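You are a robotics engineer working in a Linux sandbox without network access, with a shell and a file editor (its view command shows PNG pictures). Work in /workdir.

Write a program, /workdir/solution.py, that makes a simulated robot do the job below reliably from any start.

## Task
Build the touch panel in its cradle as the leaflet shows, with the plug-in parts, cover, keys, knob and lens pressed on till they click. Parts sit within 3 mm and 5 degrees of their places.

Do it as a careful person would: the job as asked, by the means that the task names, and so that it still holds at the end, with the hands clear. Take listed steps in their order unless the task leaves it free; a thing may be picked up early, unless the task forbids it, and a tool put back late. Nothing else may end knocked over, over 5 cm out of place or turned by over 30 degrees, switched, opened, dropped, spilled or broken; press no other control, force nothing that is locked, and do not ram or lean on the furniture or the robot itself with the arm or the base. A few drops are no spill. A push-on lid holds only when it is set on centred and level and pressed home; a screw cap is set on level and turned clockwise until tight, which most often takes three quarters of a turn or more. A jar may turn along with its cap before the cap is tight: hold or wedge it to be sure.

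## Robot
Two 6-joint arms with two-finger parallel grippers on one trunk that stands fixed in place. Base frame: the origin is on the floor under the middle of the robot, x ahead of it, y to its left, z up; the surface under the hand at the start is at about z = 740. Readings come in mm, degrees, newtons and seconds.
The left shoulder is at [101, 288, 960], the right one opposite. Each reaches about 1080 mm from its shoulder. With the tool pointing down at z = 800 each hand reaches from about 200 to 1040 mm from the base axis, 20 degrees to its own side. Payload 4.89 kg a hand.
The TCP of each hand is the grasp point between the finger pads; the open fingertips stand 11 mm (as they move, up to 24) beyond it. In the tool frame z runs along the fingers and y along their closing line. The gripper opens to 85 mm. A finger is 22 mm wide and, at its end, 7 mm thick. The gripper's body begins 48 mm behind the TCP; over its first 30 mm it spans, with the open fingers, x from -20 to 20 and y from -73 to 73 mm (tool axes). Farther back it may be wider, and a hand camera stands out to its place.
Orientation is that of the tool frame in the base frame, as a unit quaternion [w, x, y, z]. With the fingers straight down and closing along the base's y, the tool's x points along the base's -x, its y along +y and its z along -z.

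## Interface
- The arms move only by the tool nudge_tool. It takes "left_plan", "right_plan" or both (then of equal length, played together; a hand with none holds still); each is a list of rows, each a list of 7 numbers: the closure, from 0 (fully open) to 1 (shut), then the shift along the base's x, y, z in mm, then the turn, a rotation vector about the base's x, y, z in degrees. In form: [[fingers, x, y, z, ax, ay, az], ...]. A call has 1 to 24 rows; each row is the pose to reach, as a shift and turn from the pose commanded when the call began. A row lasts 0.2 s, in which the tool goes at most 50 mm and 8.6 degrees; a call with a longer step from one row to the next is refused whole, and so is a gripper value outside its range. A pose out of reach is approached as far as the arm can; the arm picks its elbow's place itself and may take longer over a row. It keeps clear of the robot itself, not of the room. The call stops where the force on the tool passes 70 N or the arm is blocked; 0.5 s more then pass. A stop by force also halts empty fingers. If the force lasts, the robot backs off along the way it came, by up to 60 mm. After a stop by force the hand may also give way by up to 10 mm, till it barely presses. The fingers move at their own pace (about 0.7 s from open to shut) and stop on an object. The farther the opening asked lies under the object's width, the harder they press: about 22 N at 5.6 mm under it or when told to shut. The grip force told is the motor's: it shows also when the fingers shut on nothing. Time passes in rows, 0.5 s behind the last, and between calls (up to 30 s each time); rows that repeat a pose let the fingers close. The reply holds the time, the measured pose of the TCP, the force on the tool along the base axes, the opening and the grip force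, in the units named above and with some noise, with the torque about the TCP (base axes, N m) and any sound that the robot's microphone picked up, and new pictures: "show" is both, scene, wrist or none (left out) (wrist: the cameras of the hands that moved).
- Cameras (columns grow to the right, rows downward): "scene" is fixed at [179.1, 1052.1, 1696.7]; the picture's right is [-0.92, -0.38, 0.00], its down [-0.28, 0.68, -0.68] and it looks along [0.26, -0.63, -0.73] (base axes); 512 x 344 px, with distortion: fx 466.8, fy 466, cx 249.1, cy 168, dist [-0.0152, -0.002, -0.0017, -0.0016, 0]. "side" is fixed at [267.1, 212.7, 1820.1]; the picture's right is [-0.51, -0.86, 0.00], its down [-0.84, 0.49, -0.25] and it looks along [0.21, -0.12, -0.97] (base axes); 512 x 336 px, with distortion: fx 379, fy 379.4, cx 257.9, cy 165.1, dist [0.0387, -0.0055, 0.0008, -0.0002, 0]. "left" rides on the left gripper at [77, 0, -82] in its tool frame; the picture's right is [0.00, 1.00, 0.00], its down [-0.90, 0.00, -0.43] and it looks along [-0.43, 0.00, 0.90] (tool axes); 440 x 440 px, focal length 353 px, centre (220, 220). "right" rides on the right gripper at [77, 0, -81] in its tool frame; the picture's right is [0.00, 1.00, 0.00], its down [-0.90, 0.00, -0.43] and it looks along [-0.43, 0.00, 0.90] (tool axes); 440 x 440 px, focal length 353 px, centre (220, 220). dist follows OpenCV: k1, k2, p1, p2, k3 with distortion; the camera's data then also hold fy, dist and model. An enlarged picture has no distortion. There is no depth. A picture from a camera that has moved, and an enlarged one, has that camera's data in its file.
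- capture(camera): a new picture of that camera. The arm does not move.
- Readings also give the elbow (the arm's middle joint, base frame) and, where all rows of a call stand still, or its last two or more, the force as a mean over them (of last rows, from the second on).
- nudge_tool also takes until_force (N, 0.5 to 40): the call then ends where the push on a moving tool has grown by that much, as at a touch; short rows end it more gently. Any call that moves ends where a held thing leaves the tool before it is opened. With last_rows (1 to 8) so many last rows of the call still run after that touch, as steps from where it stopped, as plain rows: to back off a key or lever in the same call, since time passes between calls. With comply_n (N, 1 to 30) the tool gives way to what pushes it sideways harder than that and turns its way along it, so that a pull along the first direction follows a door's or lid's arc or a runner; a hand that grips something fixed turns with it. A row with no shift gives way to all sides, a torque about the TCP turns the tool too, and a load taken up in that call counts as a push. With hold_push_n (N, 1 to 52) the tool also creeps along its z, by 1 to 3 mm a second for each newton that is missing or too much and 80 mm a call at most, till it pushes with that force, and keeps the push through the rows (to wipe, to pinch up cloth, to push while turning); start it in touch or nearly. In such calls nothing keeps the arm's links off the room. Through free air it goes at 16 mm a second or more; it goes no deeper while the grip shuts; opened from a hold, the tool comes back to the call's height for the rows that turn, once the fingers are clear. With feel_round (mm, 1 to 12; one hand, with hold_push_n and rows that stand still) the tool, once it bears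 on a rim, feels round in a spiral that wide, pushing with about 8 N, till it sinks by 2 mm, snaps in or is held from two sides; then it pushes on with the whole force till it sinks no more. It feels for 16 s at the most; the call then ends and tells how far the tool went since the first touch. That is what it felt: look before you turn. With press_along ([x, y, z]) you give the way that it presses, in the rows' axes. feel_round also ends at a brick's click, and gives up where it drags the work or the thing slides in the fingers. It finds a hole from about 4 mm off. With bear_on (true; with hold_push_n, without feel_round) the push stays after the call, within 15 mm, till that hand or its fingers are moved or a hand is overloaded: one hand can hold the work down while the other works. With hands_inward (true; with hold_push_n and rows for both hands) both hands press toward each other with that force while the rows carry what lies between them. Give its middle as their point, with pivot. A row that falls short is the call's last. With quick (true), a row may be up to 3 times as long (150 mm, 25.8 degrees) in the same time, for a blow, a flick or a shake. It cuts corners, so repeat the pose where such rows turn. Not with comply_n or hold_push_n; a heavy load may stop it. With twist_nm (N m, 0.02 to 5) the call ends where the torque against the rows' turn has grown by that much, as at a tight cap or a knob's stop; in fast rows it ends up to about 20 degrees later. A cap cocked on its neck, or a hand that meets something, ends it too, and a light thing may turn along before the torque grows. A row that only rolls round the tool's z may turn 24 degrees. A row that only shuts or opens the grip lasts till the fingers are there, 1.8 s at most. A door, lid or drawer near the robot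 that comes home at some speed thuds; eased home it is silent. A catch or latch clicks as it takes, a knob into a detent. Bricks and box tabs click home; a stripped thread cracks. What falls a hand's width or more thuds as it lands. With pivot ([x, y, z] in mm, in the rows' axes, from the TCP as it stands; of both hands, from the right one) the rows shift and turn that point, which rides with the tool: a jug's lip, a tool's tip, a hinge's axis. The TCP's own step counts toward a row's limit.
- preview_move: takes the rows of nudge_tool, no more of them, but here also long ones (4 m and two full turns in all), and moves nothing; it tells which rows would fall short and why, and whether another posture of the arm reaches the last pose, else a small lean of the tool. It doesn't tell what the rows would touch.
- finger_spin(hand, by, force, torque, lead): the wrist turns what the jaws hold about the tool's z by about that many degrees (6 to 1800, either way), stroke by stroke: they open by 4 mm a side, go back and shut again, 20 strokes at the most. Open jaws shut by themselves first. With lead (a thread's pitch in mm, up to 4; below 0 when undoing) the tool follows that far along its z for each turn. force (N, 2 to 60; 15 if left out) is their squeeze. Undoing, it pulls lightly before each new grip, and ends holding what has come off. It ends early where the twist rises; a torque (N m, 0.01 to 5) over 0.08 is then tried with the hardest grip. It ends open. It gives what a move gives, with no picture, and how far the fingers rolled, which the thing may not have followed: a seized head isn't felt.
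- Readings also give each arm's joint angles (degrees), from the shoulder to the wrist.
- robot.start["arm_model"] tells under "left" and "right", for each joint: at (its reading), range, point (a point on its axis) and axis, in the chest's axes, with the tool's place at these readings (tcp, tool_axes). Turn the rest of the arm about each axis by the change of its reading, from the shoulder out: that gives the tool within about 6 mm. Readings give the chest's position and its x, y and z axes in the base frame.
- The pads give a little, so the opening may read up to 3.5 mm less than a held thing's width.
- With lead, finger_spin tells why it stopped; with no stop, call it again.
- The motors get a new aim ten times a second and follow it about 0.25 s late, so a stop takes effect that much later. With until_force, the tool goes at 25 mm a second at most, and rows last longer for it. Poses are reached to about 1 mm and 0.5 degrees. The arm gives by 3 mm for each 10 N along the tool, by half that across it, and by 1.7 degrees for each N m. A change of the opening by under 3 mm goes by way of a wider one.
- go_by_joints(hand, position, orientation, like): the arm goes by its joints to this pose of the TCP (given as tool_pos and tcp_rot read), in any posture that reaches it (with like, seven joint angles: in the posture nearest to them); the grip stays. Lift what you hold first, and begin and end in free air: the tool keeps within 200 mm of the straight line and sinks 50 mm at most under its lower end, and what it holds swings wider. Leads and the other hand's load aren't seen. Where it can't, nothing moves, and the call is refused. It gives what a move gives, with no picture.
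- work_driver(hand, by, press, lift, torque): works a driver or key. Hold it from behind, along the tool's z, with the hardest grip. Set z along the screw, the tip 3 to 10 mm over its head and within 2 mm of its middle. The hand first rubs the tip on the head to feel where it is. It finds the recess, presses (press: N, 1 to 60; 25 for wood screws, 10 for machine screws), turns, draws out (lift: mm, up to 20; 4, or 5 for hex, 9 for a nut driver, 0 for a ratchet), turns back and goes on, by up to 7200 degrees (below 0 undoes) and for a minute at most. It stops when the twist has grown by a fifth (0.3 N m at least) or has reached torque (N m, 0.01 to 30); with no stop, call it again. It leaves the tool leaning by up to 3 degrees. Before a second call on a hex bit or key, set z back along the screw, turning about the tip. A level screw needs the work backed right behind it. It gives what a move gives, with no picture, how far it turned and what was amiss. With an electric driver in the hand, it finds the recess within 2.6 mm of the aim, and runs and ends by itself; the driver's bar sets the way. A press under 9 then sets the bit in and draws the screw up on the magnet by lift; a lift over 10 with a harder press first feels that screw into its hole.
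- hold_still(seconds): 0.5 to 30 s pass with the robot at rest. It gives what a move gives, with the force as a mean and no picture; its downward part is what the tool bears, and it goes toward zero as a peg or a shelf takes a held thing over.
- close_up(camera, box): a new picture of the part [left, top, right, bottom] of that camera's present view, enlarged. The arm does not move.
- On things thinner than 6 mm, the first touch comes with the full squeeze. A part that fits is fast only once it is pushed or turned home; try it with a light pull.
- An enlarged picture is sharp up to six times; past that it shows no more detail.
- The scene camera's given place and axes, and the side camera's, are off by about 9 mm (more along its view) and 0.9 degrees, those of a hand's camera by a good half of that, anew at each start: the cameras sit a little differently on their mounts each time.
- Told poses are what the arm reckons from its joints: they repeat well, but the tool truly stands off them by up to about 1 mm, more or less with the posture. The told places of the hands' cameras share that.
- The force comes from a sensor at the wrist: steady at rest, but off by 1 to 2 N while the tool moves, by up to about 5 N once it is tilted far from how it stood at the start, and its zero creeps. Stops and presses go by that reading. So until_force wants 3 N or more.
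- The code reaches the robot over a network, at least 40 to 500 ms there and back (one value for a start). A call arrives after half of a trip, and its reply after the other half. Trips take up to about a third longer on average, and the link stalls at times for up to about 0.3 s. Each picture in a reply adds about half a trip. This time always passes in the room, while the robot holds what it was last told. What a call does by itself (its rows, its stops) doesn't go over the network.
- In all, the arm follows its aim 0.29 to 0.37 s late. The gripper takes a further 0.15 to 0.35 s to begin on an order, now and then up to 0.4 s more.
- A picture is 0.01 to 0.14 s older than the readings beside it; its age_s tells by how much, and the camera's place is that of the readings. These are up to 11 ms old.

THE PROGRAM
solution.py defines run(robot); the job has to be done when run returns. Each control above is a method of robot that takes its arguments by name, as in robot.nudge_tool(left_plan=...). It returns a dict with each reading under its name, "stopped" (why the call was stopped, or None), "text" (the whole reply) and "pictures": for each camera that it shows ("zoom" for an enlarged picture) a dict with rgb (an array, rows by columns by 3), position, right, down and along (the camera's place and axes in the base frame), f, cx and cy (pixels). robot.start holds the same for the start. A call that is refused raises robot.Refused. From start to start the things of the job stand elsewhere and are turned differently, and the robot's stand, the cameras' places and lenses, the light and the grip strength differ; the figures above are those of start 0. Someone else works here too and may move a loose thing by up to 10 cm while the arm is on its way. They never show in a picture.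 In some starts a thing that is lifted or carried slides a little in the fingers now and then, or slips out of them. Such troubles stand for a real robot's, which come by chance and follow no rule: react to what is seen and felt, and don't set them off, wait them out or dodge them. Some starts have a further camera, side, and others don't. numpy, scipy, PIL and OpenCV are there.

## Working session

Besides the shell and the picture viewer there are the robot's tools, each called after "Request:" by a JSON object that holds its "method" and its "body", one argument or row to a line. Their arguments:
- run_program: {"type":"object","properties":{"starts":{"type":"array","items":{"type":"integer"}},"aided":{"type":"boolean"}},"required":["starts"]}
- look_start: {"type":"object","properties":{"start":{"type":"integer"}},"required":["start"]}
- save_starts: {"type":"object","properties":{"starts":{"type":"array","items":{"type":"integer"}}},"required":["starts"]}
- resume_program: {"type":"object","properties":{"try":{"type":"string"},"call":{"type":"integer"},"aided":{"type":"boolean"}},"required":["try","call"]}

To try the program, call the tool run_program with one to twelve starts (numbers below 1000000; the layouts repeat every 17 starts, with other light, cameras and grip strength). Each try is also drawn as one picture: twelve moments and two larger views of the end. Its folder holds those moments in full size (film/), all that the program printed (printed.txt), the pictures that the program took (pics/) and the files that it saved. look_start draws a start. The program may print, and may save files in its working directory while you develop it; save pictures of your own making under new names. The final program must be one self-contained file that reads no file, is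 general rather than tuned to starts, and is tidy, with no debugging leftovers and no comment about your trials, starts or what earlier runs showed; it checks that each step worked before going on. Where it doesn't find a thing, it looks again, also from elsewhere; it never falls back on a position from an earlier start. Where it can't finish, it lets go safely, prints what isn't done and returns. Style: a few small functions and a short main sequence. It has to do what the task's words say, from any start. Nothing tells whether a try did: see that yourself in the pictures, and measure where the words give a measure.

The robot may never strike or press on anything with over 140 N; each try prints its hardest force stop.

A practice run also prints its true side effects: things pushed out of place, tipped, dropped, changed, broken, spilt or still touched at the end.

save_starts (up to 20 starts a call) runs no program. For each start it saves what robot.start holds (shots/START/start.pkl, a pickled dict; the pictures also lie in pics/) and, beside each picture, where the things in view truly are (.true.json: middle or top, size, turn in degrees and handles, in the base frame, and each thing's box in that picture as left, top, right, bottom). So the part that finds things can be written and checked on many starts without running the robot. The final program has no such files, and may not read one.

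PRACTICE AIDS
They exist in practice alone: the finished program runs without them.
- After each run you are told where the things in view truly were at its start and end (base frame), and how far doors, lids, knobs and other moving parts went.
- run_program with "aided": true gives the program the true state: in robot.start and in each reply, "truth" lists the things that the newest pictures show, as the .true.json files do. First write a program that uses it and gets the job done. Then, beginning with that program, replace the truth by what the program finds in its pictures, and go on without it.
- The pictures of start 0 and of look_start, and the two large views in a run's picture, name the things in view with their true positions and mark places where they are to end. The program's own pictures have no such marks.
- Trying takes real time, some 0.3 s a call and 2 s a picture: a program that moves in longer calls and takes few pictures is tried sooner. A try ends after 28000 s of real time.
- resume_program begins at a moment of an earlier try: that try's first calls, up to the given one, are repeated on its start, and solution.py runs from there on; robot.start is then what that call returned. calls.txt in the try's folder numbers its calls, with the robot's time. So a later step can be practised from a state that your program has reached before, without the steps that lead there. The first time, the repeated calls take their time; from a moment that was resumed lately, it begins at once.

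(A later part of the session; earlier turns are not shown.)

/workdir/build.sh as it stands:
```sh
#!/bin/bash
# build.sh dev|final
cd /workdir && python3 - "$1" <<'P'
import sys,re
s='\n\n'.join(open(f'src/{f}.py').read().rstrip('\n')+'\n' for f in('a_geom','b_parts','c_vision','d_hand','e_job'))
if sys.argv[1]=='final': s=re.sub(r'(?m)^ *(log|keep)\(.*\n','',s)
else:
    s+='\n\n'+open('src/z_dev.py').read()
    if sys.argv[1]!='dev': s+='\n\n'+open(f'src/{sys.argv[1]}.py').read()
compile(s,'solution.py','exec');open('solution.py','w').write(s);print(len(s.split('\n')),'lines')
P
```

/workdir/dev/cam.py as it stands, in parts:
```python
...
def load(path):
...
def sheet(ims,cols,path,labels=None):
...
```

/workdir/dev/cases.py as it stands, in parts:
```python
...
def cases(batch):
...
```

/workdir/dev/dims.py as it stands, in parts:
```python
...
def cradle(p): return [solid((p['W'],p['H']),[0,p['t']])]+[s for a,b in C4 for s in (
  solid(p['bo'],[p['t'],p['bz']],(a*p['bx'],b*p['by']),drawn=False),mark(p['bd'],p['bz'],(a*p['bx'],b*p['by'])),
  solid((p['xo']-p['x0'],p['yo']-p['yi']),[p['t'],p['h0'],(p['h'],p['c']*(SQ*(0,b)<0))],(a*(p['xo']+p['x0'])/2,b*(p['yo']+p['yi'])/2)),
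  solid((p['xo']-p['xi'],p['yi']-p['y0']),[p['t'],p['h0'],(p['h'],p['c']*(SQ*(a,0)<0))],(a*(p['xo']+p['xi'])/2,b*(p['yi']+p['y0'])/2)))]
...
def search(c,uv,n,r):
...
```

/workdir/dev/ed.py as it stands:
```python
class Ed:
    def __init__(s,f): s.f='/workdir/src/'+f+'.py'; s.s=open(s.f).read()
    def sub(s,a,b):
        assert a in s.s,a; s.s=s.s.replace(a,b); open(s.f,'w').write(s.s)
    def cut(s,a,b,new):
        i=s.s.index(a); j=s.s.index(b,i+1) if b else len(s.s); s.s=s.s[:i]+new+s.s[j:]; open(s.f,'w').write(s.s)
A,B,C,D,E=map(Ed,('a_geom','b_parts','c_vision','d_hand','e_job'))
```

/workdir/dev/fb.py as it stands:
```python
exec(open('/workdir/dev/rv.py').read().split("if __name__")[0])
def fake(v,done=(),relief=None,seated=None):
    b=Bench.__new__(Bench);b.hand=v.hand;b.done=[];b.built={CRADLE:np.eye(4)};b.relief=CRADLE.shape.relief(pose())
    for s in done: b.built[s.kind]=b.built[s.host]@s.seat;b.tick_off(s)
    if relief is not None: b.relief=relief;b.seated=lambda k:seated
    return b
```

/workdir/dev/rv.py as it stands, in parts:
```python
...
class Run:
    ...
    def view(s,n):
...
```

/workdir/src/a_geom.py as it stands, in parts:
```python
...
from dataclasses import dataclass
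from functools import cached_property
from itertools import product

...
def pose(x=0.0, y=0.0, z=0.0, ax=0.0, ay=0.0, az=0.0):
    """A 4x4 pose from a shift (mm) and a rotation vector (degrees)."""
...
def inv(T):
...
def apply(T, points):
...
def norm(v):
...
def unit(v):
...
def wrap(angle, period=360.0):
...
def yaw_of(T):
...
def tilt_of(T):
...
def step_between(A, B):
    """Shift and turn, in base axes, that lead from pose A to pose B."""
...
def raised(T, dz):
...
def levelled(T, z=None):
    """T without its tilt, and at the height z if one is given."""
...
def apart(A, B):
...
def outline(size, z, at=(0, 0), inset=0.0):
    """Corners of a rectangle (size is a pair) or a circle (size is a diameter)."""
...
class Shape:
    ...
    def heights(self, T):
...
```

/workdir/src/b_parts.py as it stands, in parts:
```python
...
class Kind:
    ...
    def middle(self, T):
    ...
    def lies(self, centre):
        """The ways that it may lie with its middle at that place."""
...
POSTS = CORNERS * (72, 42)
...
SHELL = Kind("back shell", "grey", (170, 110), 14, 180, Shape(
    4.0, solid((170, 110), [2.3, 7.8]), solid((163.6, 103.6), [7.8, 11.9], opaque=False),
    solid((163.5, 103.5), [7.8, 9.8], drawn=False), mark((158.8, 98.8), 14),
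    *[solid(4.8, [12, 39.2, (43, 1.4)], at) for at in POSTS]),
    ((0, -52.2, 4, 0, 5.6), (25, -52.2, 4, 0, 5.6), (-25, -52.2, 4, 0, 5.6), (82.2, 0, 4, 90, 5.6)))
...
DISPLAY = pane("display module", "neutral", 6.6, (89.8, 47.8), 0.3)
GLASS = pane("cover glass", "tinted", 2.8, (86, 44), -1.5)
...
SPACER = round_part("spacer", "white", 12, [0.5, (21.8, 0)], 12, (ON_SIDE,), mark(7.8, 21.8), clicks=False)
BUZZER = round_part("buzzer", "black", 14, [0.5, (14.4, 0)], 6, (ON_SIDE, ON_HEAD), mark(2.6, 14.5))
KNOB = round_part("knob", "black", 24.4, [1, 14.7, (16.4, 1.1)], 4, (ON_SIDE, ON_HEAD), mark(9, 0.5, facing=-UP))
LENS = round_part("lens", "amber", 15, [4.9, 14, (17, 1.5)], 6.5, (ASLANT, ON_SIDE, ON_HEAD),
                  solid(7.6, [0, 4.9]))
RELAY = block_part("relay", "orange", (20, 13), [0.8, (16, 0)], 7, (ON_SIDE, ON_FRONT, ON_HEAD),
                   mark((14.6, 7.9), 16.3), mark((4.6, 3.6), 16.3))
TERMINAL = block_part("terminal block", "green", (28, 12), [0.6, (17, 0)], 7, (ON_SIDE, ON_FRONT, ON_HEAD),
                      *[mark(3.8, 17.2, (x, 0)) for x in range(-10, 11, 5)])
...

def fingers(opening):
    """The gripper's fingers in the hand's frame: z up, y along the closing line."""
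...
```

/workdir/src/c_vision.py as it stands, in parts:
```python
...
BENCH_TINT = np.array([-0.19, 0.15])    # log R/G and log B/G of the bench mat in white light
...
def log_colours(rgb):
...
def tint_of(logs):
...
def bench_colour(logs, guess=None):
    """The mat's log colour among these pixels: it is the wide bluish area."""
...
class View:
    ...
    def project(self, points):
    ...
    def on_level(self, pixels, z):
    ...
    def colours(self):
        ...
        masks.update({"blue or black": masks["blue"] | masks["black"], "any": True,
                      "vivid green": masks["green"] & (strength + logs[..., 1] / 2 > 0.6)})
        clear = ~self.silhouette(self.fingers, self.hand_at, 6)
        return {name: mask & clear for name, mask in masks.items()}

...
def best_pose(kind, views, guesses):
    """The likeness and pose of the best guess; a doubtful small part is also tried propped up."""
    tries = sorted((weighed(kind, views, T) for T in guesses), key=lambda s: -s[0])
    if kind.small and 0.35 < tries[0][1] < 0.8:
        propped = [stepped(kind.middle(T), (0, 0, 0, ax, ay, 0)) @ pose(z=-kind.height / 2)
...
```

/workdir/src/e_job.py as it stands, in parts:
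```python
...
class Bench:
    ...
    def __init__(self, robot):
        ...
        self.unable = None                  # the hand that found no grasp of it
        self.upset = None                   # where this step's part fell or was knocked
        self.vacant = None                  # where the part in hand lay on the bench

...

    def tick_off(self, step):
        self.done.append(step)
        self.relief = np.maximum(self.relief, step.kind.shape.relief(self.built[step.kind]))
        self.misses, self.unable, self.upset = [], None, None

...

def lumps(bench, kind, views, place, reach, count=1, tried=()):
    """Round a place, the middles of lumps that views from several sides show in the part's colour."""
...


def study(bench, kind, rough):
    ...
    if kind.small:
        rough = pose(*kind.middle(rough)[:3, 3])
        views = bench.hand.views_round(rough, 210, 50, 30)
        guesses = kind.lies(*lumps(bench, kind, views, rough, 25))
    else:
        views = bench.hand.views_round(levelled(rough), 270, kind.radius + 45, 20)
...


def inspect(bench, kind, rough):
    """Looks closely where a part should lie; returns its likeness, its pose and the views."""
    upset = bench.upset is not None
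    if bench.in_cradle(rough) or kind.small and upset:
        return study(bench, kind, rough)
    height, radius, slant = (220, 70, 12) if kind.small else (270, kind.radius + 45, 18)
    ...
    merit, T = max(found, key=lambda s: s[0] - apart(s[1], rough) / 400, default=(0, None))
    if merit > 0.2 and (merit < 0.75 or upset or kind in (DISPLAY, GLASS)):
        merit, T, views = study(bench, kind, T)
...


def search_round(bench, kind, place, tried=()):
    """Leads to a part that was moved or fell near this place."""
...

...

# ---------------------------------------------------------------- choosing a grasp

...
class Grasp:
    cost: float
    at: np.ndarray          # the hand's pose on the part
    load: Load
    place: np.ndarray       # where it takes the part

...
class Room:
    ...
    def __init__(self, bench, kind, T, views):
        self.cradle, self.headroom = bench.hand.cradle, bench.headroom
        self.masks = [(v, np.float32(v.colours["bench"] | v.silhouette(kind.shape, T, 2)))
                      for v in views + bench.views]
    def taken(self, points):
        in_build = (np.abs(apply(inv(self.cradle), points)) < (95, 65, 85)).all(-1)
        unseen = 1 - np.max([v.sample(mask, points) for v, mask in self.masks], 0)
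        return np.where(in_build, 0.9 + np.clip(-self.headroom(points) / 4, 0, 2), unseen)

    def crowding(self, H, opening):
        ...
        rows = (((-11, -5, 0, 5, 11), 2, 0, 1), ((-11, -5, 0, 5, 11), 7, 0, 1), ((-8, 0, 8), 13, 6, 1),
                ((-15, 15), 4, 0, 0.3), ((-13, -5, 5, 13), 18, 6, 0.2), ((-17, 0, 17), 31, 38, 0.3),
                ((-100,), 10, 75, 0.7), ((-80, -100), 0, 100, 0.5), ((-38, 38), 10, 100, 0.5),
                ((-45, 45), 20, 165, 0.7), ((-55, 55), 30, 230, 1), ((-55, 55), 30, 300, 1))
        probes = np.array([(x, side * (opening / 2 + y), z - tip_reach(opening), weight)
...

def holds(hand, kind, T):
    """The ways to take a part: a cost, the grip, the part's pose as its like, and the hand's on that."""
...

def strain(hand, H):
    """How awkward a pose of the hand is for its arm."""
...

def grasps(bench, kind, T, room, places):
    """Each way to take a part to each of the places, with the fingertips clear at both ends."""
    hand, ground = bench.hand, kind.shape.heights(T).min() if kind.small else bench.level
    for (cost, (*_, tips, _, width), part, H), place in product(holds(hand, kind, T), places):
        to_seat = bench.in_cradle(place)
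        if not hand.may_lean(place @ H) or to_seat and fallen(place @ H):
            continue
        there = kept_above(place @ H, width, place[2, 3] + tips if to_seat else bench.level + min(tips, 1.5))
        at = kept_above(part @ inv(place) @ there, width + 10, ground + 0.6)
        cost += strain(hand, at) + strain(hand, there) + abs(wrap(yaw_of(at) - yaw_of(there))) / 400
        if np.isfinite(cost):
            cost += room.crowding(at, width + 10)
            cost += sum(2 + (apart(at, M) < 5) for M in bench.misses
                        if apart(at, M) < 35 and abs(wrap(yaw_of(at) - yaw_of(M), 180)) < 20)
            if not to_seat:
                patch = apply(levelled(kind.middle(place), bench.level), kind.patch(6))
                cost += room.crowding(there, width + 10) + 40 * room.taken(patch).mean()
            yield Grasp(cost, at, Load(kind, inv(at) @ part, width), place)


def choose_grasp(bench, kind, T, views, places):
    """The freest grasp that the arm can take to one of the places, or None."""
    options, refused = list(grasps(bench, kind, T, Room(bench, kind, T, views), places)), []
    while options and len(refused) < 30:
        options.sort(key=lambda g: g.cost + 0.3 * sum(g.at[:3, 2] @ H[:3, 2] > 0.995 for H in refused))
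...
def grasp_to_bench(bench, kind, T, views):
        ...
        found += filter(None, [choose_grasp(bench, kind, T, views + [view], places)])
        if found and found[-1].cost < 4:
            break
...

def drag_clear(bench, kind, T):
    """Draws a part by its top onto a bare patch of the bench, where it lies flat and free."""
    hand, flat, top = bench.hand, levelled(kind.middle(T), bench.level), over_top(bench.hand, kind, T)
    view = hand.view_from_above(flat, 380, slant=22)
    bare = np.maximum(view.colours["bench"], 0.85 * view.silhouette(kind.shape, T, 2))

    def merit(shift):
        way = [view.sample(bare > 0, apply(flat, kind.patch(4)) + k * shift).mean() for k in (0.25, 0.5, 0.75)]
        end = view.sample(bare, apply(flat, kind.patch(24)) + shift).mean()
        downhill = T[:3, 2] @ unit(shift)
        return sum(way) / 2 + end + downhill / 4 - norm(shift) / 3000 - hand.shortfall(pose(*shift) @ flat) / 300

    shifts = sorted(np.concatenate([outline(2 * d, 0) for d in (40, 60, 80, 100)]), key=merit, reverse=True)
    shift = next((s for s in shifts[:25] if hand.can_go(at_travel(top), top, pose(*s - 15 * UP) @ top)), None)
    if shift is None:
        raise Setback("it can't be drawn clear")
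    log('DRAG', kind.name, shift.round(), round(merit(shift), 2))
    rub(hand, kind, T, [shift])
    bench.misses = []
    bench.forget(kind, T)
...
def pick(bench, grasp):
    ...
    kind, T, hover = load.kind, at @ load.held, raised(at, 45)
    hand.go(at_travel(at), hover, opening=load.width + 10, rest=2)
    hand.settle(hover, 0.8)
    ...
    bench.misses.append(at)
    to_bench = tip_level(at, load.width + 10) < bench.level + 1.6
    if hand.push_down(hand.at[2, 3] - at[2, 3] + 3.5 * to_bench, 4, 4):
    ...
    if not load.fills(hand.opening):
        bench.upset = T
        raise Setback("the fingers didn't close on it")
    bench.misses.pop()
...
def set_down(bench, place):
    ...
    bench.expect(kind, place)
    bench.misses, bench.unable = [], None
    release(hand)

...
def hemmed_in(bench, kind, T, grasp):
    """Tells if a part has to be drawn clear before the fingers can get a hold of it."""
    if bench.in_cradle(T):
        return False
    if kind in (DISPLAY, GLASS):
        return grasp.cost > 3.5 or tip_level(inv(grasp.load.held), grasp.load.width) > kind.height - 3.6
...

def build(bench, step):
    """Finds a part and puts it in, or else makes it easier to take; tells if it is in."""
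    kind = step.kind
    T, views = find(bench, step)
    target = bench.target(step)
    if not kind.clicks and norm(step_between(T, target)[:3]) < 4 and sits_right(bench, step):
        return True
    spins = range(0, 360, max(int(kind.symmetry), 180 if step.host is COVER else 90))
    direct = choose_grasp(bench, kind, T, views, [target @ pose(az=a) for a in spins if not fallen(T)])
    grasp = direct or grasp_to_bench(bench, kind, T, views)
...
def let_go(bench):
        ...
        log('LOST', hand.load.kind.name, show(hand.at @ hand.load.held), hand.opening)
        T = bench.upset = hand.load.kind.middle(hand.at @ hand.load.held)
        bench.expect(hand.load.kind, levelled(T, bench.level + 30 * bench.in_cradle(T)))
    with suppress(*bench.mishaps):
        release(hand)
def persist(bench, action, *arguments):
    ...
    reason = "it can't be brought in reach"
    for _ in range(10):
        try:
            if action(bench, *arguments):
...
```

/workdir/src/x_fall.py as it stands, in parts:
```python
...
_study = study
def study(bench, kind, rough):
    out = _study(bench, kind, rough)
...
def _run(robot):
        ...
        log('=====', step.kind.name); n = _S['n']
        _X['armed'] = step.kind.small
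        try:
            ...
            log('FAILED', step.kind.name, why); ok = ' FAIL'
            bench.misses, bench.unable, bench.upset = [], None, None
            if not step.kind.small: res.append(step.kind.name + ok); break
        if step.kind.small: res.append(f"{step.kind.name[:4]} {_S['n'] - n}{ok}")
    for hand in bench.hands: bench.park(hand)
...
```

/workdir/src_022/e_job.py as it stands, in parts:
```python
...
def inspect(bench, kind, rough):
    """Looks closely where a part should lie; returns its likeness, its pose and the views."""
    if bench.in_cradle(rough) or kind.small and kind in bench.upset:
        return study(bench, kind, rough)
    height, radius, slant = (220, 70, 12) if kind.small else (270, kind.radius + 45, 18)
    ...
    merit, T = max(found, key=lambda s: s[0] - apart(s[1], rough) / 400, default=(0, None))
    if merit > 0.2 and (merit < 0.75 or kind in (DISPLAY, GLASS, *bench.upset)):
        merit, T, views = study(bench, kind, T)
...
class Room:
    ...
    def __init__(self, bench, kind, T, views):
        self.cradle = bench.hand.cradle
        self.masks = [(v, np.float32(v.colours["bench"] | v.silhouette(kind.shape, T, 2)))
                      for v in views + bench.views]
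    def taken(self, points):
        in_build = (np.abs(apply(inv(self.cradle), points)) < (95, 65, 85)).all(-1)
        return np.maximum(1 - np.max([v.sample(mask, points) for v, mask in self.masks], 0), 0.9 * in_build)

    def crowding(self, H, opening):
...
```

View /workdir/view/s.png

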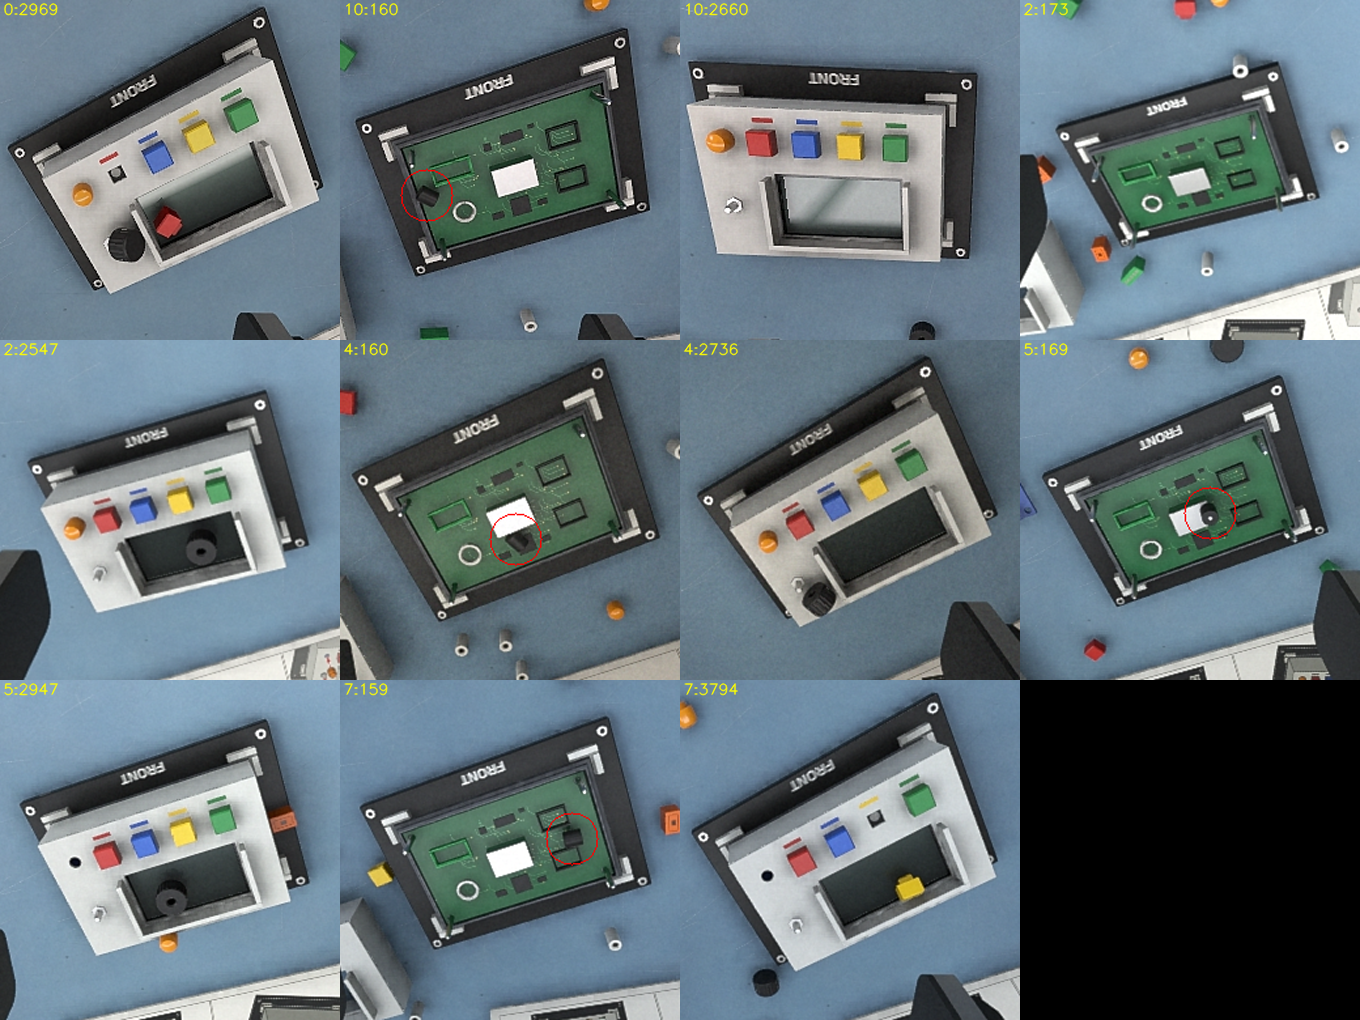

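```bash
cd /workdir && cat > dev/lumpset.py <<'P'
exec(open('/workdir/dev/cases.py').read().split("if __name__")[0])
HAND={('0',2969):((125,243),805),('2',2547):((201,208),807),('5',2947):((171,217),807)}
def lumpset(batch):
    out=[]
    for r,k,t in cases(batch):
        kind=KINDS[k['kind']];vs=[r.view(m) for m in [m for m in r.ns if m<=k['n']][-3:]]
        c=np.array(t['centre']) if t else None
        if c is None and (r.name[9:],k['n']) in HAND and batch=='023':
            px,z=HAND[r.name[9:],k['n']];v=vs[1];o=v.project(v.hand.cradle[:3,3]+(0,0,20)).clip(130,310).astype(int)
            c=v.on_level((o-130+np.array(px)*260/340)[None],z)[0]
        if c is None and kind not in(SPACER,RELAY):
            for m in re.finditer(r'\[(\d+) \d+s\] study '+kind.name+r' (\S+) \((\S+) (\S+) (\S+) yaw',open(r.dir+'/printed.txt').read()):
                if int(m[1])>k['n'] and float(m[2])>0.7: c=np.array([float(x) for x in m.groups()[2:]])+(0,0,4);break
        out.append((r.name[9:],k,kind,vs,c))
    return out
def rank(f,S,count=12):
    res={}
    for name,k,kind,vs,c in S:
        if c is None: continue
        b=fake(vs[0],(),k['relief'],k['seated'])
        L=f(b,kind,vs,k['rough'],220,count)
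        i=next((i+1 for i,T in enumerate(L) if norm(T[:2,3]-c[:2])<16 and abs(T[2,3]-c[2])<20),None)
        res.setdefault(kind.name.split()[-1],[]).append(i if i and i<4 else f"{name}:{k['n']}={i}")
    for a in res.items(): print(*a)
P
cat > /tmp/t.py <<'P'
exec(open('/workdir/dev/lumpset.py').read())
S=lumpset('023');print([(n,k['n'],kind.name) for n,k,kind,vs,c in S if c is None])
rank(lumps,S)
def lumps2(bench, kind, views, place, reach, count=1, tried=()):
    grid = np.moveaxis(np.mgrid[-reach:reach:2.5, -reach:reach:2.5, 2.5:90:2.5], 0, -1)
    grid += levelled(place, bench.level)[:3, 3]
    colour = "vivid green" if kind is TERMINAL else kind.colour
    spots=[];seen=[]
    for v in views:
        m=np.float32(v.colours[colour]);s=v.scale(levelled(place,bench.level+20))*(kind.radius+kind.height/2)/2
        spots.append(v.sample(gaussian_filter(m,0.45*s)-W*gaussian_filter(m,1.4*s),grid));seen.append(v.sample(v.colours['any'],grid))
    spots=np.array(spots);seen=np.array(seen)
    merit=spots.mean(0)+(spots+1-seen).min(0)*seen.mean(0)
    h=bench.headroom(grid)
    merit*=(h>3)*np.where(h<22,1,0.5)
    known = [kind.middle(T) for T in (*bench.seated(kind), *tried)]
    for _ in range(count):
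        for T in known:
            merit[norm(grid[:,:,0, :2] - T[:2, 3]) < kind.radius + 4] = -1
        known.append(pose(*grid.reshape(-1, 3)[merit.argmax()]))
    return known[-count:]
for W in(1,0.8):
    print('--',W);rank(lumps2,S)
P
time python3 /tmp/t.py
```

```text
[]
block [1, 1, 1, 1, 1, 1]
relay [1, 1, 1, 1, 1, 1, 1, 2]
spacer ['0:833=None', 2, 2, '10:1145=5', '10:1218=4', 3, '10:1462=None', 2, '2:934=None', 3, '4:1153=4', 2, 2, 2, '5:1025=9', 2, '7:1521=5', 2, '7:2410=None']
cap [1, 1, 1, 1, '10:1999=None', 1, 1, 1, 1, 1, '2:2136=None', 1, 1, '4:2323=None', 1, 1, 1, 1, 1, 1, 1, 1]
lens [1, 1, 1, 1, 1, 1]
knob [1, 1, '2:2547=10', 1, '5:2947=None', 1]
buzzer ['10:160=None', '2:173=None', '4:160=None', '5:169=None', '7:159=None']
-- 1
block [1, 1, 1, 1, 1, 1]
relay [1, 1, 1, 1, 2, 1, 2, 2]
spacer ['0:833=None', 1, 1, 1, 1, 3, 1, 1, 2, 1, 1, 1, 1, 1, 2, 1, 1, 2, '7:2410=None']
cap [1, 1, 1, 1, '10:1999=None', 1, 1, 1, 1, 1, '2:2136=None', 1, 1, '4:2323=None', 1, 1, 1, 1, 1, 1, 1, 1]
lens [1, 1, 1, 1, 1, 1]
knob [1, 1, '2:2547=None', 1, '5:2947=None', 1]
buzzer ['10:160=6', 1, 1, 1, 2]
-- 0.8
block [1, 1, 1, 1, 1, 1]
relay [1, 1, 1, 1, 1, 1, 1, 2]
spacer ['0:833=None', 1, 1, 1, 1, 2, '10:1462=8', 1, 3, 3, 1, 1, 1, 1, 2, 1, 1, 1, '7:2410=None']
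cap [1, 1, 1, 1, '10:1999=None', 1, 1, 1, 1, 1, '2:2136=None', 1, 1, '4:2323=None', 1, 1, 1, 1, 1, 1, 1, 1]
lens [1, 1, 1, 1, 1, 1]
knob [1, 1, '2:2547=None', 1, '5:2947=None', 1]
buzzer ['10:160=5', 1, 1, 1, 1]
real	4m52.617s
user	3m55.683s
sys	1m3.918s
```

```bash
cd /workdir && cat > /tmp/t2.py <<'P'
exec(open('/workdir/dev/lumpset.py').read())
S=lumpset('023');ims=[];lab=[]
for n,k,kind,vs,c in S:
    if f"{n}:{k['n']}" in('0:833','7:2410','10:1999','2:2136','4:2323','2:2547','5:2947'):
        print(n,k['n'],kind.name,apply(inv(vs[0].hand.cradle),c).round(),(c-k['rough'][:3,3]).round())
        if 'key' in kind.name: continue
        for v in vs:
            p=v.project(c).clip(40,400).astype(int);sl=np.s_[p[1]-40:p[1]+40,p[0]-40:p[0]+40]
            ims+=[cv2.resize(x[sl],(200,200),interpolation=cv2.INTER_CUBIC) for x in(v.rgb,np.dstack([v.colours[kind.colour].astype(np.uint8)*255]*3))];lab+=[f"{n}:{k['n']}",'']
            if kind is KNOB:
                logs=log_colours(v.rgb);logs-=bench_colour(logs,v.hand.mat);t=tint_of(logs)+BENCH_TINT;f=np.dstack([t,logs.mean(-1)])
                w=apply(v.hand.cradle,(-12+(25 if n=='2' else -25),14,57));e=apply(v.hand.cradle,(-40,-70,10))
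                print('  ',*[np.median(f[q[1]-5:q[1]+6,q[0]-5:q[0]+6].reshape(-1,3),0).round(2) for q in(v.project(x).astype(int) for x in(c,w,e))])
C.sheet(ims,6,'/workdir/view/s.png',lab)
P
python3 /tmp/t2.py
```

```text
0 833 spacer [-73.  44.  33.] [25. 33.  3.]
10 1999 green key cap [-161.  209.    8.] [138. 262. -22.]
2 2136 red key cap [320. 137.  20.] [ 128. -257.  -10.]
2 2547 knob [-26.  14.  67.] [ 37. -36.  37.]
   [ 0.01  0.04 -0.71] [-0.11  0.   -0.52] [-0.03 -0.02  0.25]
   [ 0.    0.04 -0.83] [-0.09  0.01 -1.09] [-0.01  0.03 -0.98]
   [ 0.01  0.05 -0.95] [-0.09  0.03 -1.16] [ 0.    0.03 -0.7 ]
4 2323 red key cap [-493.  -74.   12.] [-113.  447.  -18.]
5 2947 knob [ 4. 17. 67.] [ 16. -22.  37.]
   [-0.01  0.04 -0.74] [-0.1   0.01 -0.94] [-0.73 -0.49 -0.42]
   [-0.01  0.04 -0.84] [-0.11  0.02 -0.94] [-0.01  0.04 -1.11]
   [-0.    0.04 -0.92] [-0.1   0.02 -1.04] [-0.    0.01  0.23]
7 2410 spacer [  51. -427. -729.] [-422.   -6. -759.]
```

View /workdir/view/s.png

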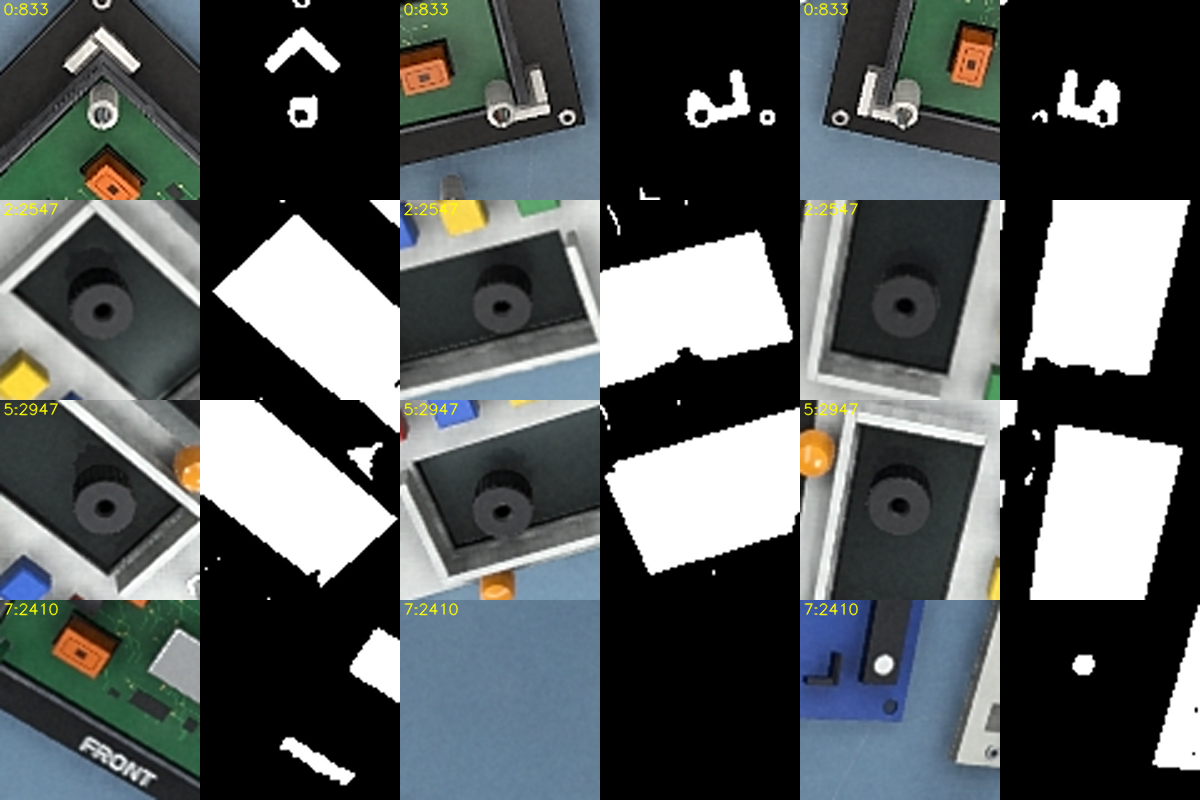

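```bash
cd /workdir && python3 - <<'P'
exec(open('/workdir/dev/ed.py').read())
A.sub('from functools import cached_property\n','from functools import cached_property, lru_cache, partial\n')
B.sub('def fingers(opening):','@lru_cache\ndef fingers(opening):')
C.sub('''                      "vivid green": masks["green"] & (strength + logs[..., 1] / 2 > 0.6)})
''','''                      "vivid green": masks["green"] & (strength + logs[..., 1] / 2 > 0.6),
                      "pure black": masks["black"] & (tint[..., 0] > -0.05)})
''')
C.sub('''    """The likeness and pose of the best guess; a doubtful small part is also tried propped up."""
    tries = sorted((weighed(kind, views, T) for T in guesses), key=lambda s: -s[0])
''','''    """The likeness and pose of the best guess; a small part is also tried end for end, and propped up."""
    tries = sorted((weighed(kind, views, T) for T in guesses), key=lambda s: -s[0])
    if kind.small:
        flipped = [T @ pose(z=kind.height, ax=180) for _, _, T in tries[:2]]
        tries = sorted(tries + [weighed(kind, views, T) for T in flipped], key=lambda s: -s[0])
''')
E.sub('''        self.upset = None                   # where this step's part fell or was knocked
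''','''        self.set_downs = 0                  # how often it was set down again
        self.upset = {}                     # for each kind, where a part fell or was knocked
''')
E.sub('self.misses, self.unable, self.upset = [], None, None','self.misses, self.unable, self.set_downs = [], None, 0')
E.sub('''    def tick_off(self, step):''','''    def overlap(self, H, opening):
        """How deep the fingers of a hand at H would reach into these."""
        return max(0, -self.headroom(apply(H, fingers(opening).points)).min())

    def tick_off(self, step):''')
E.cut('def lumps(','def study(','''def lumps(bench, kind, views, place, reach, count=1, known=()):
    """Round a place, the middles of lumps that views from several sides show as spots of the part's colour."""
    place = levelled(place, bench.level)
    grid = place[:3, 3] + np.moveaxis(np.mgrid[-reach:reach:2.5, -reach:reach:2.5, 5:90:2.5], 0, -1)
    colour = {TERMINAL: "vivid green", KNOB: "pure black"}.get(kind, kind.colour)   # unlike board and glass
    spots, seen = [], np.array([v.sample(v.colours["any"], grid) for v in views])
    for view in views:
        mask, size = np.float32(view.colours[colour]), view.scale(place) * (kind.radius + kind.height / 2)
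        spots.append(view.sample(gaussian_filter(mask, size / 4) - gaussian_filter(mask, 0.75 * size), grid))
    merit = np.mean(spots, 0) + np.min(1 - seen + spots, 0) * seen.mean(0)
    merit *= np.interp(bench.headroom(grid), (0, 4, 20, 30), (0.5, 1, 1, 0.5))
    known = [kind.middle(T) for T in (*bench.seated(kind), *known)]
    for _ in range(count):
        for T in known:
            merit[norm(grid[:, :, 0, :2] - T[:2, 3]) < kind.radius + 4] = -1
        known.append(pose(*grid.reshape(-1, 3)[merit.argmax()]))
    return known[-count:]


''')
E.sub('''    upset = bench.upset is not None
    if bench.in_cradle(rough) or kind.small and upset:
''','''    if bench.in_cradle(rough) or kind.small and kind in bench.upset:
''')
E.sub('(merit < 0.75 or upset or kind in (DISPLAY, GLASS))','(merit < 0.75 or kind in (DISPLAY, GLASS, *bench.upset))')
E.cut('def search_round(','# ---------------------------------------------------------------- choosing a grasp','''def places_to_look(bench, step, empty):
    """The likeliest places of a part. If it isn't at the first, it was moved or fell, and is sought round there."""
    kind, target = step.kind, bench.target(step)
    leads = bench.candidates(kind)
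    for count in range(6):
        if leads:
            leads.sort(key=lambda s: 0.15 * all(h.shortfall(s[1]) + h.shortfall(target) for h in bench.hands) - s[0])
            _, place = leads.pop(0)
            yield place
            if count == 0:
                views = bench.hand.views_round(levelled(place, bench.level), 380, None, 25)
                log('search', show(place))
                keep(what='search', kind=kind.name, rough=place, relief=bench.relief, seated=bench.seated(kind))
                if kind.small and kind in bench.upset:
                    known = empty + [T for merit, T in leads if merit > 0.7]
                    yield from (raised(T, -kind.height / 2) for T in lumps(bench, kind, views, place, 260, 5, known))
                leads += bench.loose(likely_places(kind, views))


def find(bench, step):
    """A loose part for this step, seen from close by: its pose and the views of it."""
    kind, target, doubtful, empty = step.kind, bench.target(step), [], []
    for least in (0.65, 0.58, 0.54):
        tried = []
        for rough in places_to_look(bench, step, empty):
            if any(apart(rough, T) < 12 for T in tried):
                continue
            tried.append(rough)
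            bench.take(min(bench.hands, key=lambda h: (
                h.shortfall(rough) + 150 * (h is bench.unable), max(h.distance(rough), h.distance(target)))))
            merit, T, views = inspect(bench, kind, rough)
            if merit > least:
                bench.expect(kind, T)
                return T, views
            if merit > 0.5:
                doubtful.append((1, T))
        empty += tried
        bench.survey()
        bench.candidates(kind).extend(doubtful)
        if kind in bench.upset:
            bench.expect(kind, bench.upset[kind])
    raise DeadEnd("it isn't in sight")


''')
E.sub("    for count in range(6):\n        if leads:","    for count in range(10):\n        if leads:")
E.sub('''    at: np.ndarray          # the hand's pose on the part
''','''    at: np.ndarray          # the hand's pose on the part
    opening: float          # of its fingers as they come down
''')
E.sub('''        self.cradle, self.headroom = bench.hand.cradle, bench.headroom
''','''        self.cradle = bench.hand.cradle
''')
E.sub('''        unseen = 1 - np.max([v.sample(mask, points) for v, mask in self.masks], 0)
        return np.where(in_build, 0.9 + np.clip(-self.headroom(points) / 4, 0, 2), unseen)
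''','''        return np.maximum(1 - np.max([v.sample(mask, points) for v, mask in self.masks], 0), 0.9 * in_build)
''')
E.sub('''                ((-15, 15), 4, 0, 0.3), ((-13, -5, 5, 13), 18, 6, 0.2), ((-17, 0, 17), 31, 38, 0.3),
''','''                ((-15, 15), 4, 0, 0.3), ((-13, -5, 5, 13), 18, 6, 0.2), ((-17, 0, 17), 31, 38, 0.3),
                ((-22, 22), -8, 40, 0.6), ((-22, 22), 4, 34, 0.6), ((-20, 20), 16, 34, 0.4),
''')
E.cut('def holds(','def strain(','''def holds(bench, kind, T, play):
    """The ways to take a part: a cost, the grip, the part's pose as its like, and the hand's on that."""
    ways = [(0.2 * rank, grip, T @ pose(az=turn), pose())
            for turn in np.arange(0, 360, kind.symmetry) for rank, grip in enumerate(kind.grips)]
    if kind.small and fallen(T):    # by its ends
        ways += [(1, (0, 0, -3, 0, kind.height), T, pose(z=kind.height / 2, ax=a)) for a in (90, -90)]
    leans = range(-175, 180, 10) if fallen(T) else (0, 12, -12, 25, -25, 38, -38)
    for (cost, grip, part, frame), flip, lean in product(ways, (0,) if kind.small else (0, 180), leans):
        H = hand_on(frame, grip, flip, lean)
        if bench.hand.may_lean(part @ H):
            if bench.in_cradle(T):
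                H = H @ pose(min((0, 3, -3, 6, -6), key=lambda x: abs(x) / 4 + sum(
                    bench.overlap(part @ H @ pose(x + error), grip[4] + play) for error in (-1, 1))))
            yield cost + (8 * abs((part @ H)[2, 1]) if fallen(T) else abs(lean) / 5), grip, part, H


''')
E.cut('def grasps(','def choose_grasp(','''def grasps(bench, kind, T, room, places):
    """Each way to take a part to each of the places, with the fingertips clear at both ends."""
    hand, ground = bench.hand, kind.shape.heights(T).min() if kind.small else bench.level
    play, wariness = (7, 0.1) if bench.in_cradle(T) else (10, 1)    # in the cradle its relief tells more than views
    for (cost, (*_, tips, _, width), part, H), place in product(holds(bench, kind, T, play), places):
        to_seat, opening = bench.in_cradle(place), width + play
        if not hand.may_lean(place @ H) or to_seat and fallen(place @ H):
            continue
        there = kept_above(place @ H, width, place[2, 3] + tips if to_seat else bench.level + min(tips, 1.5))
        at = kept_above(part @ inv(place) @ there, opening, ground + 0.6)
        cost += strain(hand, at) + strain(hand, there) + abs(wrap(yaw_of(at) - yaw_of(there))) / 400
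        if np.isfinite(cost):
            overlap = bench.overlap(at, opening)
            at = raised(at, min(overlap, kind.height / 4))
            cost += wariness * room.crowding(at, opening) + overlap ** 2 / 4
            cost += sum(2 + (apart(at, M) < 5) for M in bench.misses
                        if apart(at, M) < 35 and abs(wrap(yaw_of(at) - yaw_of(M), 180)) < 20)
            if not to_seat:
                patch = apply(levelled(kind.middle(place), bench.level), kind.patch(6))
                cost += room.crowding(there, opening) + 40 * room.taken(patch).mean()
            yield Grasp(cost, at, opening, Load(kind, inv(at) @ part, width), place)


''')
E.sub("        if found and found[-1].cost < 4:","        if found and found[-1].cost < 4 * (1 + bench.set_downs):")
E.cut('def drag_clear(','    shift = next((s for s in shifts[:25]','''def drag_clear(bench, kind, T):
    """Draws a part by its top onto a bare patch, where it lies flat and free."""
    hand, top = bench.hand, over_top(bench.hand, kind, T)
    if bench.in_cradle(T):
        flat, distances = levelled(kind.middle(T), kind.shape.heights(T).min()), (12, 18, 25)
        bare = bench.level_with
    else:
        flat, distances = levelled(kind.middle(T), bench.level), (40, 60, 80, 100)
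        view = hand.view_from_above(flat, 380, slant=22)
        bare = partial(view.sample, np.maximum(view.colours["bench"], 0.85 * view.silhouette(kind.shape, T, 2)))

    def merit(shift):
        way = [(bare(apply(flat, kind.patch(4)) + k * shift) > 0.5).mean() for k in (0.25, 0.5, 0.75)]
        end = bare(apply(flat, kind.patch(24)) + shift).mean()
        downhill = 0 if fallen(T) else T[:3, 2] @ unit(shift)
        return sum(way) / 2 + end + downhill / 4 - norm(shift) / 3000 - hand.shortfall(pose(*shift) @ flat) / 300

    shifts = sorted(np.concatenate([outline(2 * d, 0) for d in distances]), key=merit, reverse=True)
''')
E.sub('''    def overlap(self, H, opening):''','''    def level_with(self, points):
        return np.abs(self.headroom(points)) < 4

    def overlap(self, H, opening):''')
E.sub("hover, opening=load.width + 10, rest=2)","hover, opening=grasp.opening, rest=2)")
E.sub("tip_level(at, load.width + 10) <","tip_level(at, grasp.opening) <")
E.sub("        bench.upset = T\n","        bench.upset[kind] = T\n")
E.sub('''    bench.misses, bench.unable = [], None
    release(hand)''','''    bench.misses, bench.unable, bench.set_downs = [], None, bench.set_downs + 1
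    release(hand)''')
E.sub('''    if bench.in_cradle(T):
        return False
    if kind in (DISPLAY, GLASS):''','''    if bench.in_cradle(T):
        return kind.small and (bench.overlap(grasp.at, grasp.opening) > 2 or len(bench.misses) > 1)
    if kind in (DISPLAY, GLASS):''')
E.sub('''    if not kind.clicks and norm(step_between(T, target)[:3]) < 4 and sits_right(bench, step):
        return True
''','''    fell_in = norm(step_between(kind.middle(T), kind.middle(target))[:3]) < 4
    if fell_in and bench.missing_clicks(bench.done + [step]) <= 0 and sits_right(bench, step):
        return True
''')
E.sub('''        T = bench.upset = hand.load.kind.middle(hand.at @ hand.load.held)
        bench.expect(hand.load.kind, levelled(T, bench.level + 30 * bench.in_cradle(T)))
''','''        kind = hand.load.kind
        T = kind.middle(hand.at @ hand.load.held)
        bench.upset[kind] = levelled(T, bench.level + 30 * bench.in_cradle(T))
        bench.expect(kind, bench.upset[kind])
''')
E.sub("    for _ in range(10):\n        try:","    for _ in range(15):\n        try:")
s=open('/workdir/src/x_fall.py').read()
s=s.replace("bench.misses, bench.unable, bench.upset = [], None, None","bench.misses, bench.unable, bench.set_downs = [], None, 0")
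s=s.replace("_X['armed'] = step.kind.small","armed = _X['armed'] = step.kind.small and _X['rng'].random() < {BUZZER: 0.8, KNOB: 0.8, SPACER: 0.35, LENS: 0.6, TERMINAL: 0.6}.get(step.kind, 0.35)")
s=s.replace("if step.kind.small: res.append","if armed or ok: res.append")
open('/workdir/src/x_fall.py','w').write(s)
P
./build.sh x_fall; cat > /tmp/t.py <<'P'
exec(open('/workdir/dev/lumpset.py').read())
S=lumpset('023')
rank(lumps,S)
P
python3 /tmp/t.py &
cat > dev/restudy.py <<'P'
"""redo the studies of small parts that scored well (or the given ones)"""
exec(open('/workdir/dev/cases.py').read().split("if __name__")[0])
def redo(r,k):
    kind=KINDS[k['kind']];vs=[r.view(m) for m in [m for m in r.ns if m<=k['n']][-3:]];b=fake(vs[0],(),k['relief'],k['seated'])
    L=lumps(b,kind,vs,k['rough'],25);m,T=best_pose(kind,vs,kind.lies(*L))
    return f"{m:.2f}/{tilt_of(T):.0f} lump off {(L[0]-kind.middle(T))[:3,3].round().tolist()}"
for a in sys.argv[1:]:
    if 'start' in a: r=Run(a);txt=open(r.dir+'/printed.txt').read();continue
    k=[k for k in r.keep if k['n']==int(a) and k['what']=='study'][0]
    m=re.search(r'\[%s \d+s\] study \D+ (\S+) .* tilt (\S+)\)'%a,txt)
    print(r.name[9:],a,k['kind'],m[1],m[2],'->',redo(r,k),flush=True)
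P
python3 dev/restudy.py 023_start10 321 541 023_start2 348 377 463 023_start7 3597 2950 1829 1650 023_start0 2564 023_start5 2780; wait
```

```text
1623 lines
10 321 buzzer 0.22 91.5 -> 0.82/91 lump off [-0.0, -0.0, 2.0]
10 541 terminal block 0.98 91.4 -> 0.98/91 lump off [-1.0, -1.0, 5.0]
2 348 terminal block 0.97 179.3 -> 0.99/0 lump off [-5.0, -2.0, 2.0]
2 377 terminal block 0.96 89.8 -> 0.92/90 lump off [-2.0, -0.0, 7.0]
2 463 terminal block 0.98 179.3 -> 0.97/1 lump off [-5.0, -3.0, -1.0]
7 3597 lens 0.92 90.0 -> 0.92/90 lump off [2.0, -0.0, 0.0]
7 2950 yellow key cap 0.9 51.7 -> 0.90/52 lump off [2.0, 0.0, 0.0]
block [1, 1, 1, 1, 1, 1]
relay [1, 1, 1, 1, 1, 1, 1, 2]
spacer ['0:833=None', 1, 1, 1, 1, 3, '10:1462=4', 1, 3, 3, 1, 1, 1, 1, 2, 1, 1, 1, '7:2410=None']
cap [1, 1, 1, 1, '10:1999=None', 1, 1, 1, 1, 1, '2:2136=None', 1, 1, '4:2323=None', 1, 1, 1, 1, 1, 1, 1, 1]
lens [1, 1, 1, 1, 1, 1]
knob [1, 1, 1, 1, 1, 1]
buzzer ['10:160=5', 1, 1, 1, 1]
7 1829 spacer 0.83 84.3 -> 0.83/84 lump off [-1.0, 0.0, 2.0]
7 1650 spacer 0.86 90.1 -> 0.86/90 lump off [0.0, -1.0, 2.0]
0 2564 red key cap 0.89 89.8 -> 0.89/90 lump off [-2.0, 1.0, 0.0]
5 2780 lens 0.93 0.0 -> 0.93/0 lump off [-0.0, -0.0, -2.0]
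```

```bash
cd /workdir && python3 - <<'P'
exec(open('/workdir/dev/ed.py').read())
E.sub('''    kind = step.kind
    T, views = find(bench, step)
    target = bench.target(step)
    fell_in = norm(step_between(kind.middle(T), kind.middle(target))[:3]) < 4
    if fell_in and bench.missing_clicks(bench.done + [step]) <= 0 and sits_right(bench, step):
        return True
''','''    if fell_in(bench, step):
        return True
    kind = step.kind
    T, views = find(bench, step)
    target = bench.target(step)
''')
E.sub('''def build(bench, step):''','''def fell_in(bench, step):
    """Tells if a part that was last held near its seat sits in it now."""
    target = bench.target(step)
    near = any(promise == SURE and bench.in_cradle(T) and apart(T, target) < 50
               for promise, T in bench.candidates(step.kind))
    return near and bench.missing_clicks(bench.done + [step]) <= 0 and sits_right(bench, step)


def build(bench, step):''')
E.sub('''        rough = pose(*kind.middle(rough)[:3, 3])
        views = bench.hand.views_round(rough, 210, 50, 30)
        guesses = kind.lies(*lumps(bench, kind, views, rough, 25))
''','''        middle = pose(*kind.middle(rough)[:3, 3])
        views = bench.hand.views_round(middle, 210, 50, 30)
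        guesses = [rough, *kind.lies(*lumps(bench, kind, views, middle, 25))]
''')
P
sed -i "s/L=lumps(b,kind,vs,k\['rough'\],25)/L=lumps(b,kind,vs,k['rough'] if r.name<'024' else kind.middle(k['rough']),25)/" dev/restudy.py
cat > /tmp/t3.py <<'P'
exec(open('/workdir/dev/cases.py').read().split("if __name__")[0])
res={}
def test(kind,v,target):
    T=fit(kind.shape,[v],target,(2,2,2,1,1,2*kind.angular));off=step_between(target,T);s=support(kind.shape,v,T)
    res.setdefault(kind.name,[]).append((round(s,2),round(likeness(kind,v,T),2),bool(norm(off[:2])<2 and abs(off[2])<3 and norm(off[3:])<2.5)))
for d in sorted(glob.glob('/workdir/runs/023_start*')):
    r=Run(os.path.basename(d));ch=[k for k in r.keep if k['what']=='check']
    for a,b in(('back shell','circuit board'),('display carrier','display module'),('circuit board','display carrier')):
        test(KINDS[b],r.view([k for k in ch if k['kind']==a][0]['n']),[k for k in ch if k['kind']==b][0]['target'])
    test(SHELL,r.view(r.ns[12]),ch[0]['target'])
    for k in r.keep:
        if k['what']=='study' and k['kind'] in('spacer','buzzer'):
            for m in [m for m in r.ns if m<=k['n']][-3:]:
                v=r.view(m)
                for at in POSTS:
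                    T=v.hand.cradle@pose(*at,21.6)
                    if apart(T,k['rough'])<30 and all(apart(T,U)>5 for U in k['seated']) and not(r.name[9:]=='0' and k['n']>800): test(SPACER,v,T)
for k,v in res.items(): print(k,len(v),sorted(v)[-6:])
P
python3 /tmp/t3.py; grep -h "CHECK" runs/02[123]_*/printed.txt | python3 -c "
import sys,re,numpy as np
d={}
for l in sys.stdin:
    m=re.search(r'CHECK (\D+) \[.*\] (\S+) (\S+)',l);d.setdefault(m[1],[]).append((float(m[2]),float(m[3])))
for k,v in d.items(): print(k,len(v),np.sort(np.array(v),0)[:3].T.tolist())"
```

```text
circuit board 6 [(0.3, 0.0, True), (0.33, 0.0, True), (0.34, 0.0, True), (0.34, 0.0, True), (0.35, 0.0, True), (0.35, 0.0, True)]
display module 6 [(0.18, 0.0, True), (0.21, 0.0, True), (0.23, 0.0, True), (0.24, 0.0, True), (0.25, 0.0, True), (0.26, 0.0, True)]
display carrier 6 [(0.16, 0.03, True), (0.2, 0.04, True), (0.21, 0.04, True), (0.31, 0.05, True), (0.36, 0.07, False), (0.43, 0.09, False)]
back shell 6 [(0.12, 0.06, False), (0.13, 0.06, True), (0.13, 0.06, True), (0.15, 0.07, True), (0.16, 0.08, True), (0.18, 0.08, True)]
spacer 144 [(0.4, 0.11, True), (0.41, 0.11, True), (0.42, 0.01, True), (0.42, 0.09, True), (0.42, 0.11, True), (0.43, 0.12, True)]
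back shell 30 [[0.73, 0.74, 0.76], [0.41, 0.41, 0.42]]
circuit board 30 [[0.75, 0.76, 0.81], [0.75, 0.76, 0.8]]
buzzer 26 [[0.93, 0.93, 0.93], [0.92, 0.93, 0.93]]
terminal block 27 [[0.97, 0.99, 0.99], [0.49, 0.49, 0.5]]
relay 54 [[0.9, 0.92, 0.97], [0.85, 0.9, 0.97]]
spacer 110 [[0.52, 0.87, 0.91], [0.46, 0.73, 0.74]]
display carrier 32 [[0.38, 0.44, 0.55], [0.25, 0.27, 0.34]]
display module 29 [[0.53, 0.81, 0.92], [0.47, 0.77, 0.86]]
cover glass 30 [[0.52, 0.52, 0.54], [0.43, 0.45, 0.46]]
front cover 29 [[0.84, 0.85, 0.86], [0.81, 0.82, 0.82]]
green key cap 29 [[0.91, 0.91, 0.91], [0.91, 0.91, 0.91]]
yellow key cap 28 [[0.91, 0.91, 0.92], [0.91, 0.91, 0.92]]
blue key cap 29 [[0.91, 0.91, 0.91], [0.91, 0.91, 0.91]]
red key cap 28 [[0.9, 0.9, 0.91], [0.9, 0.9, 0.91]]
lens 27 [[0.95, 0.97, 0.99], [0.93, 0.95, 0.99]]
knob 26 [[0.89, 0.92, 0.92], [0.89, 0.9, 0.91]]
```

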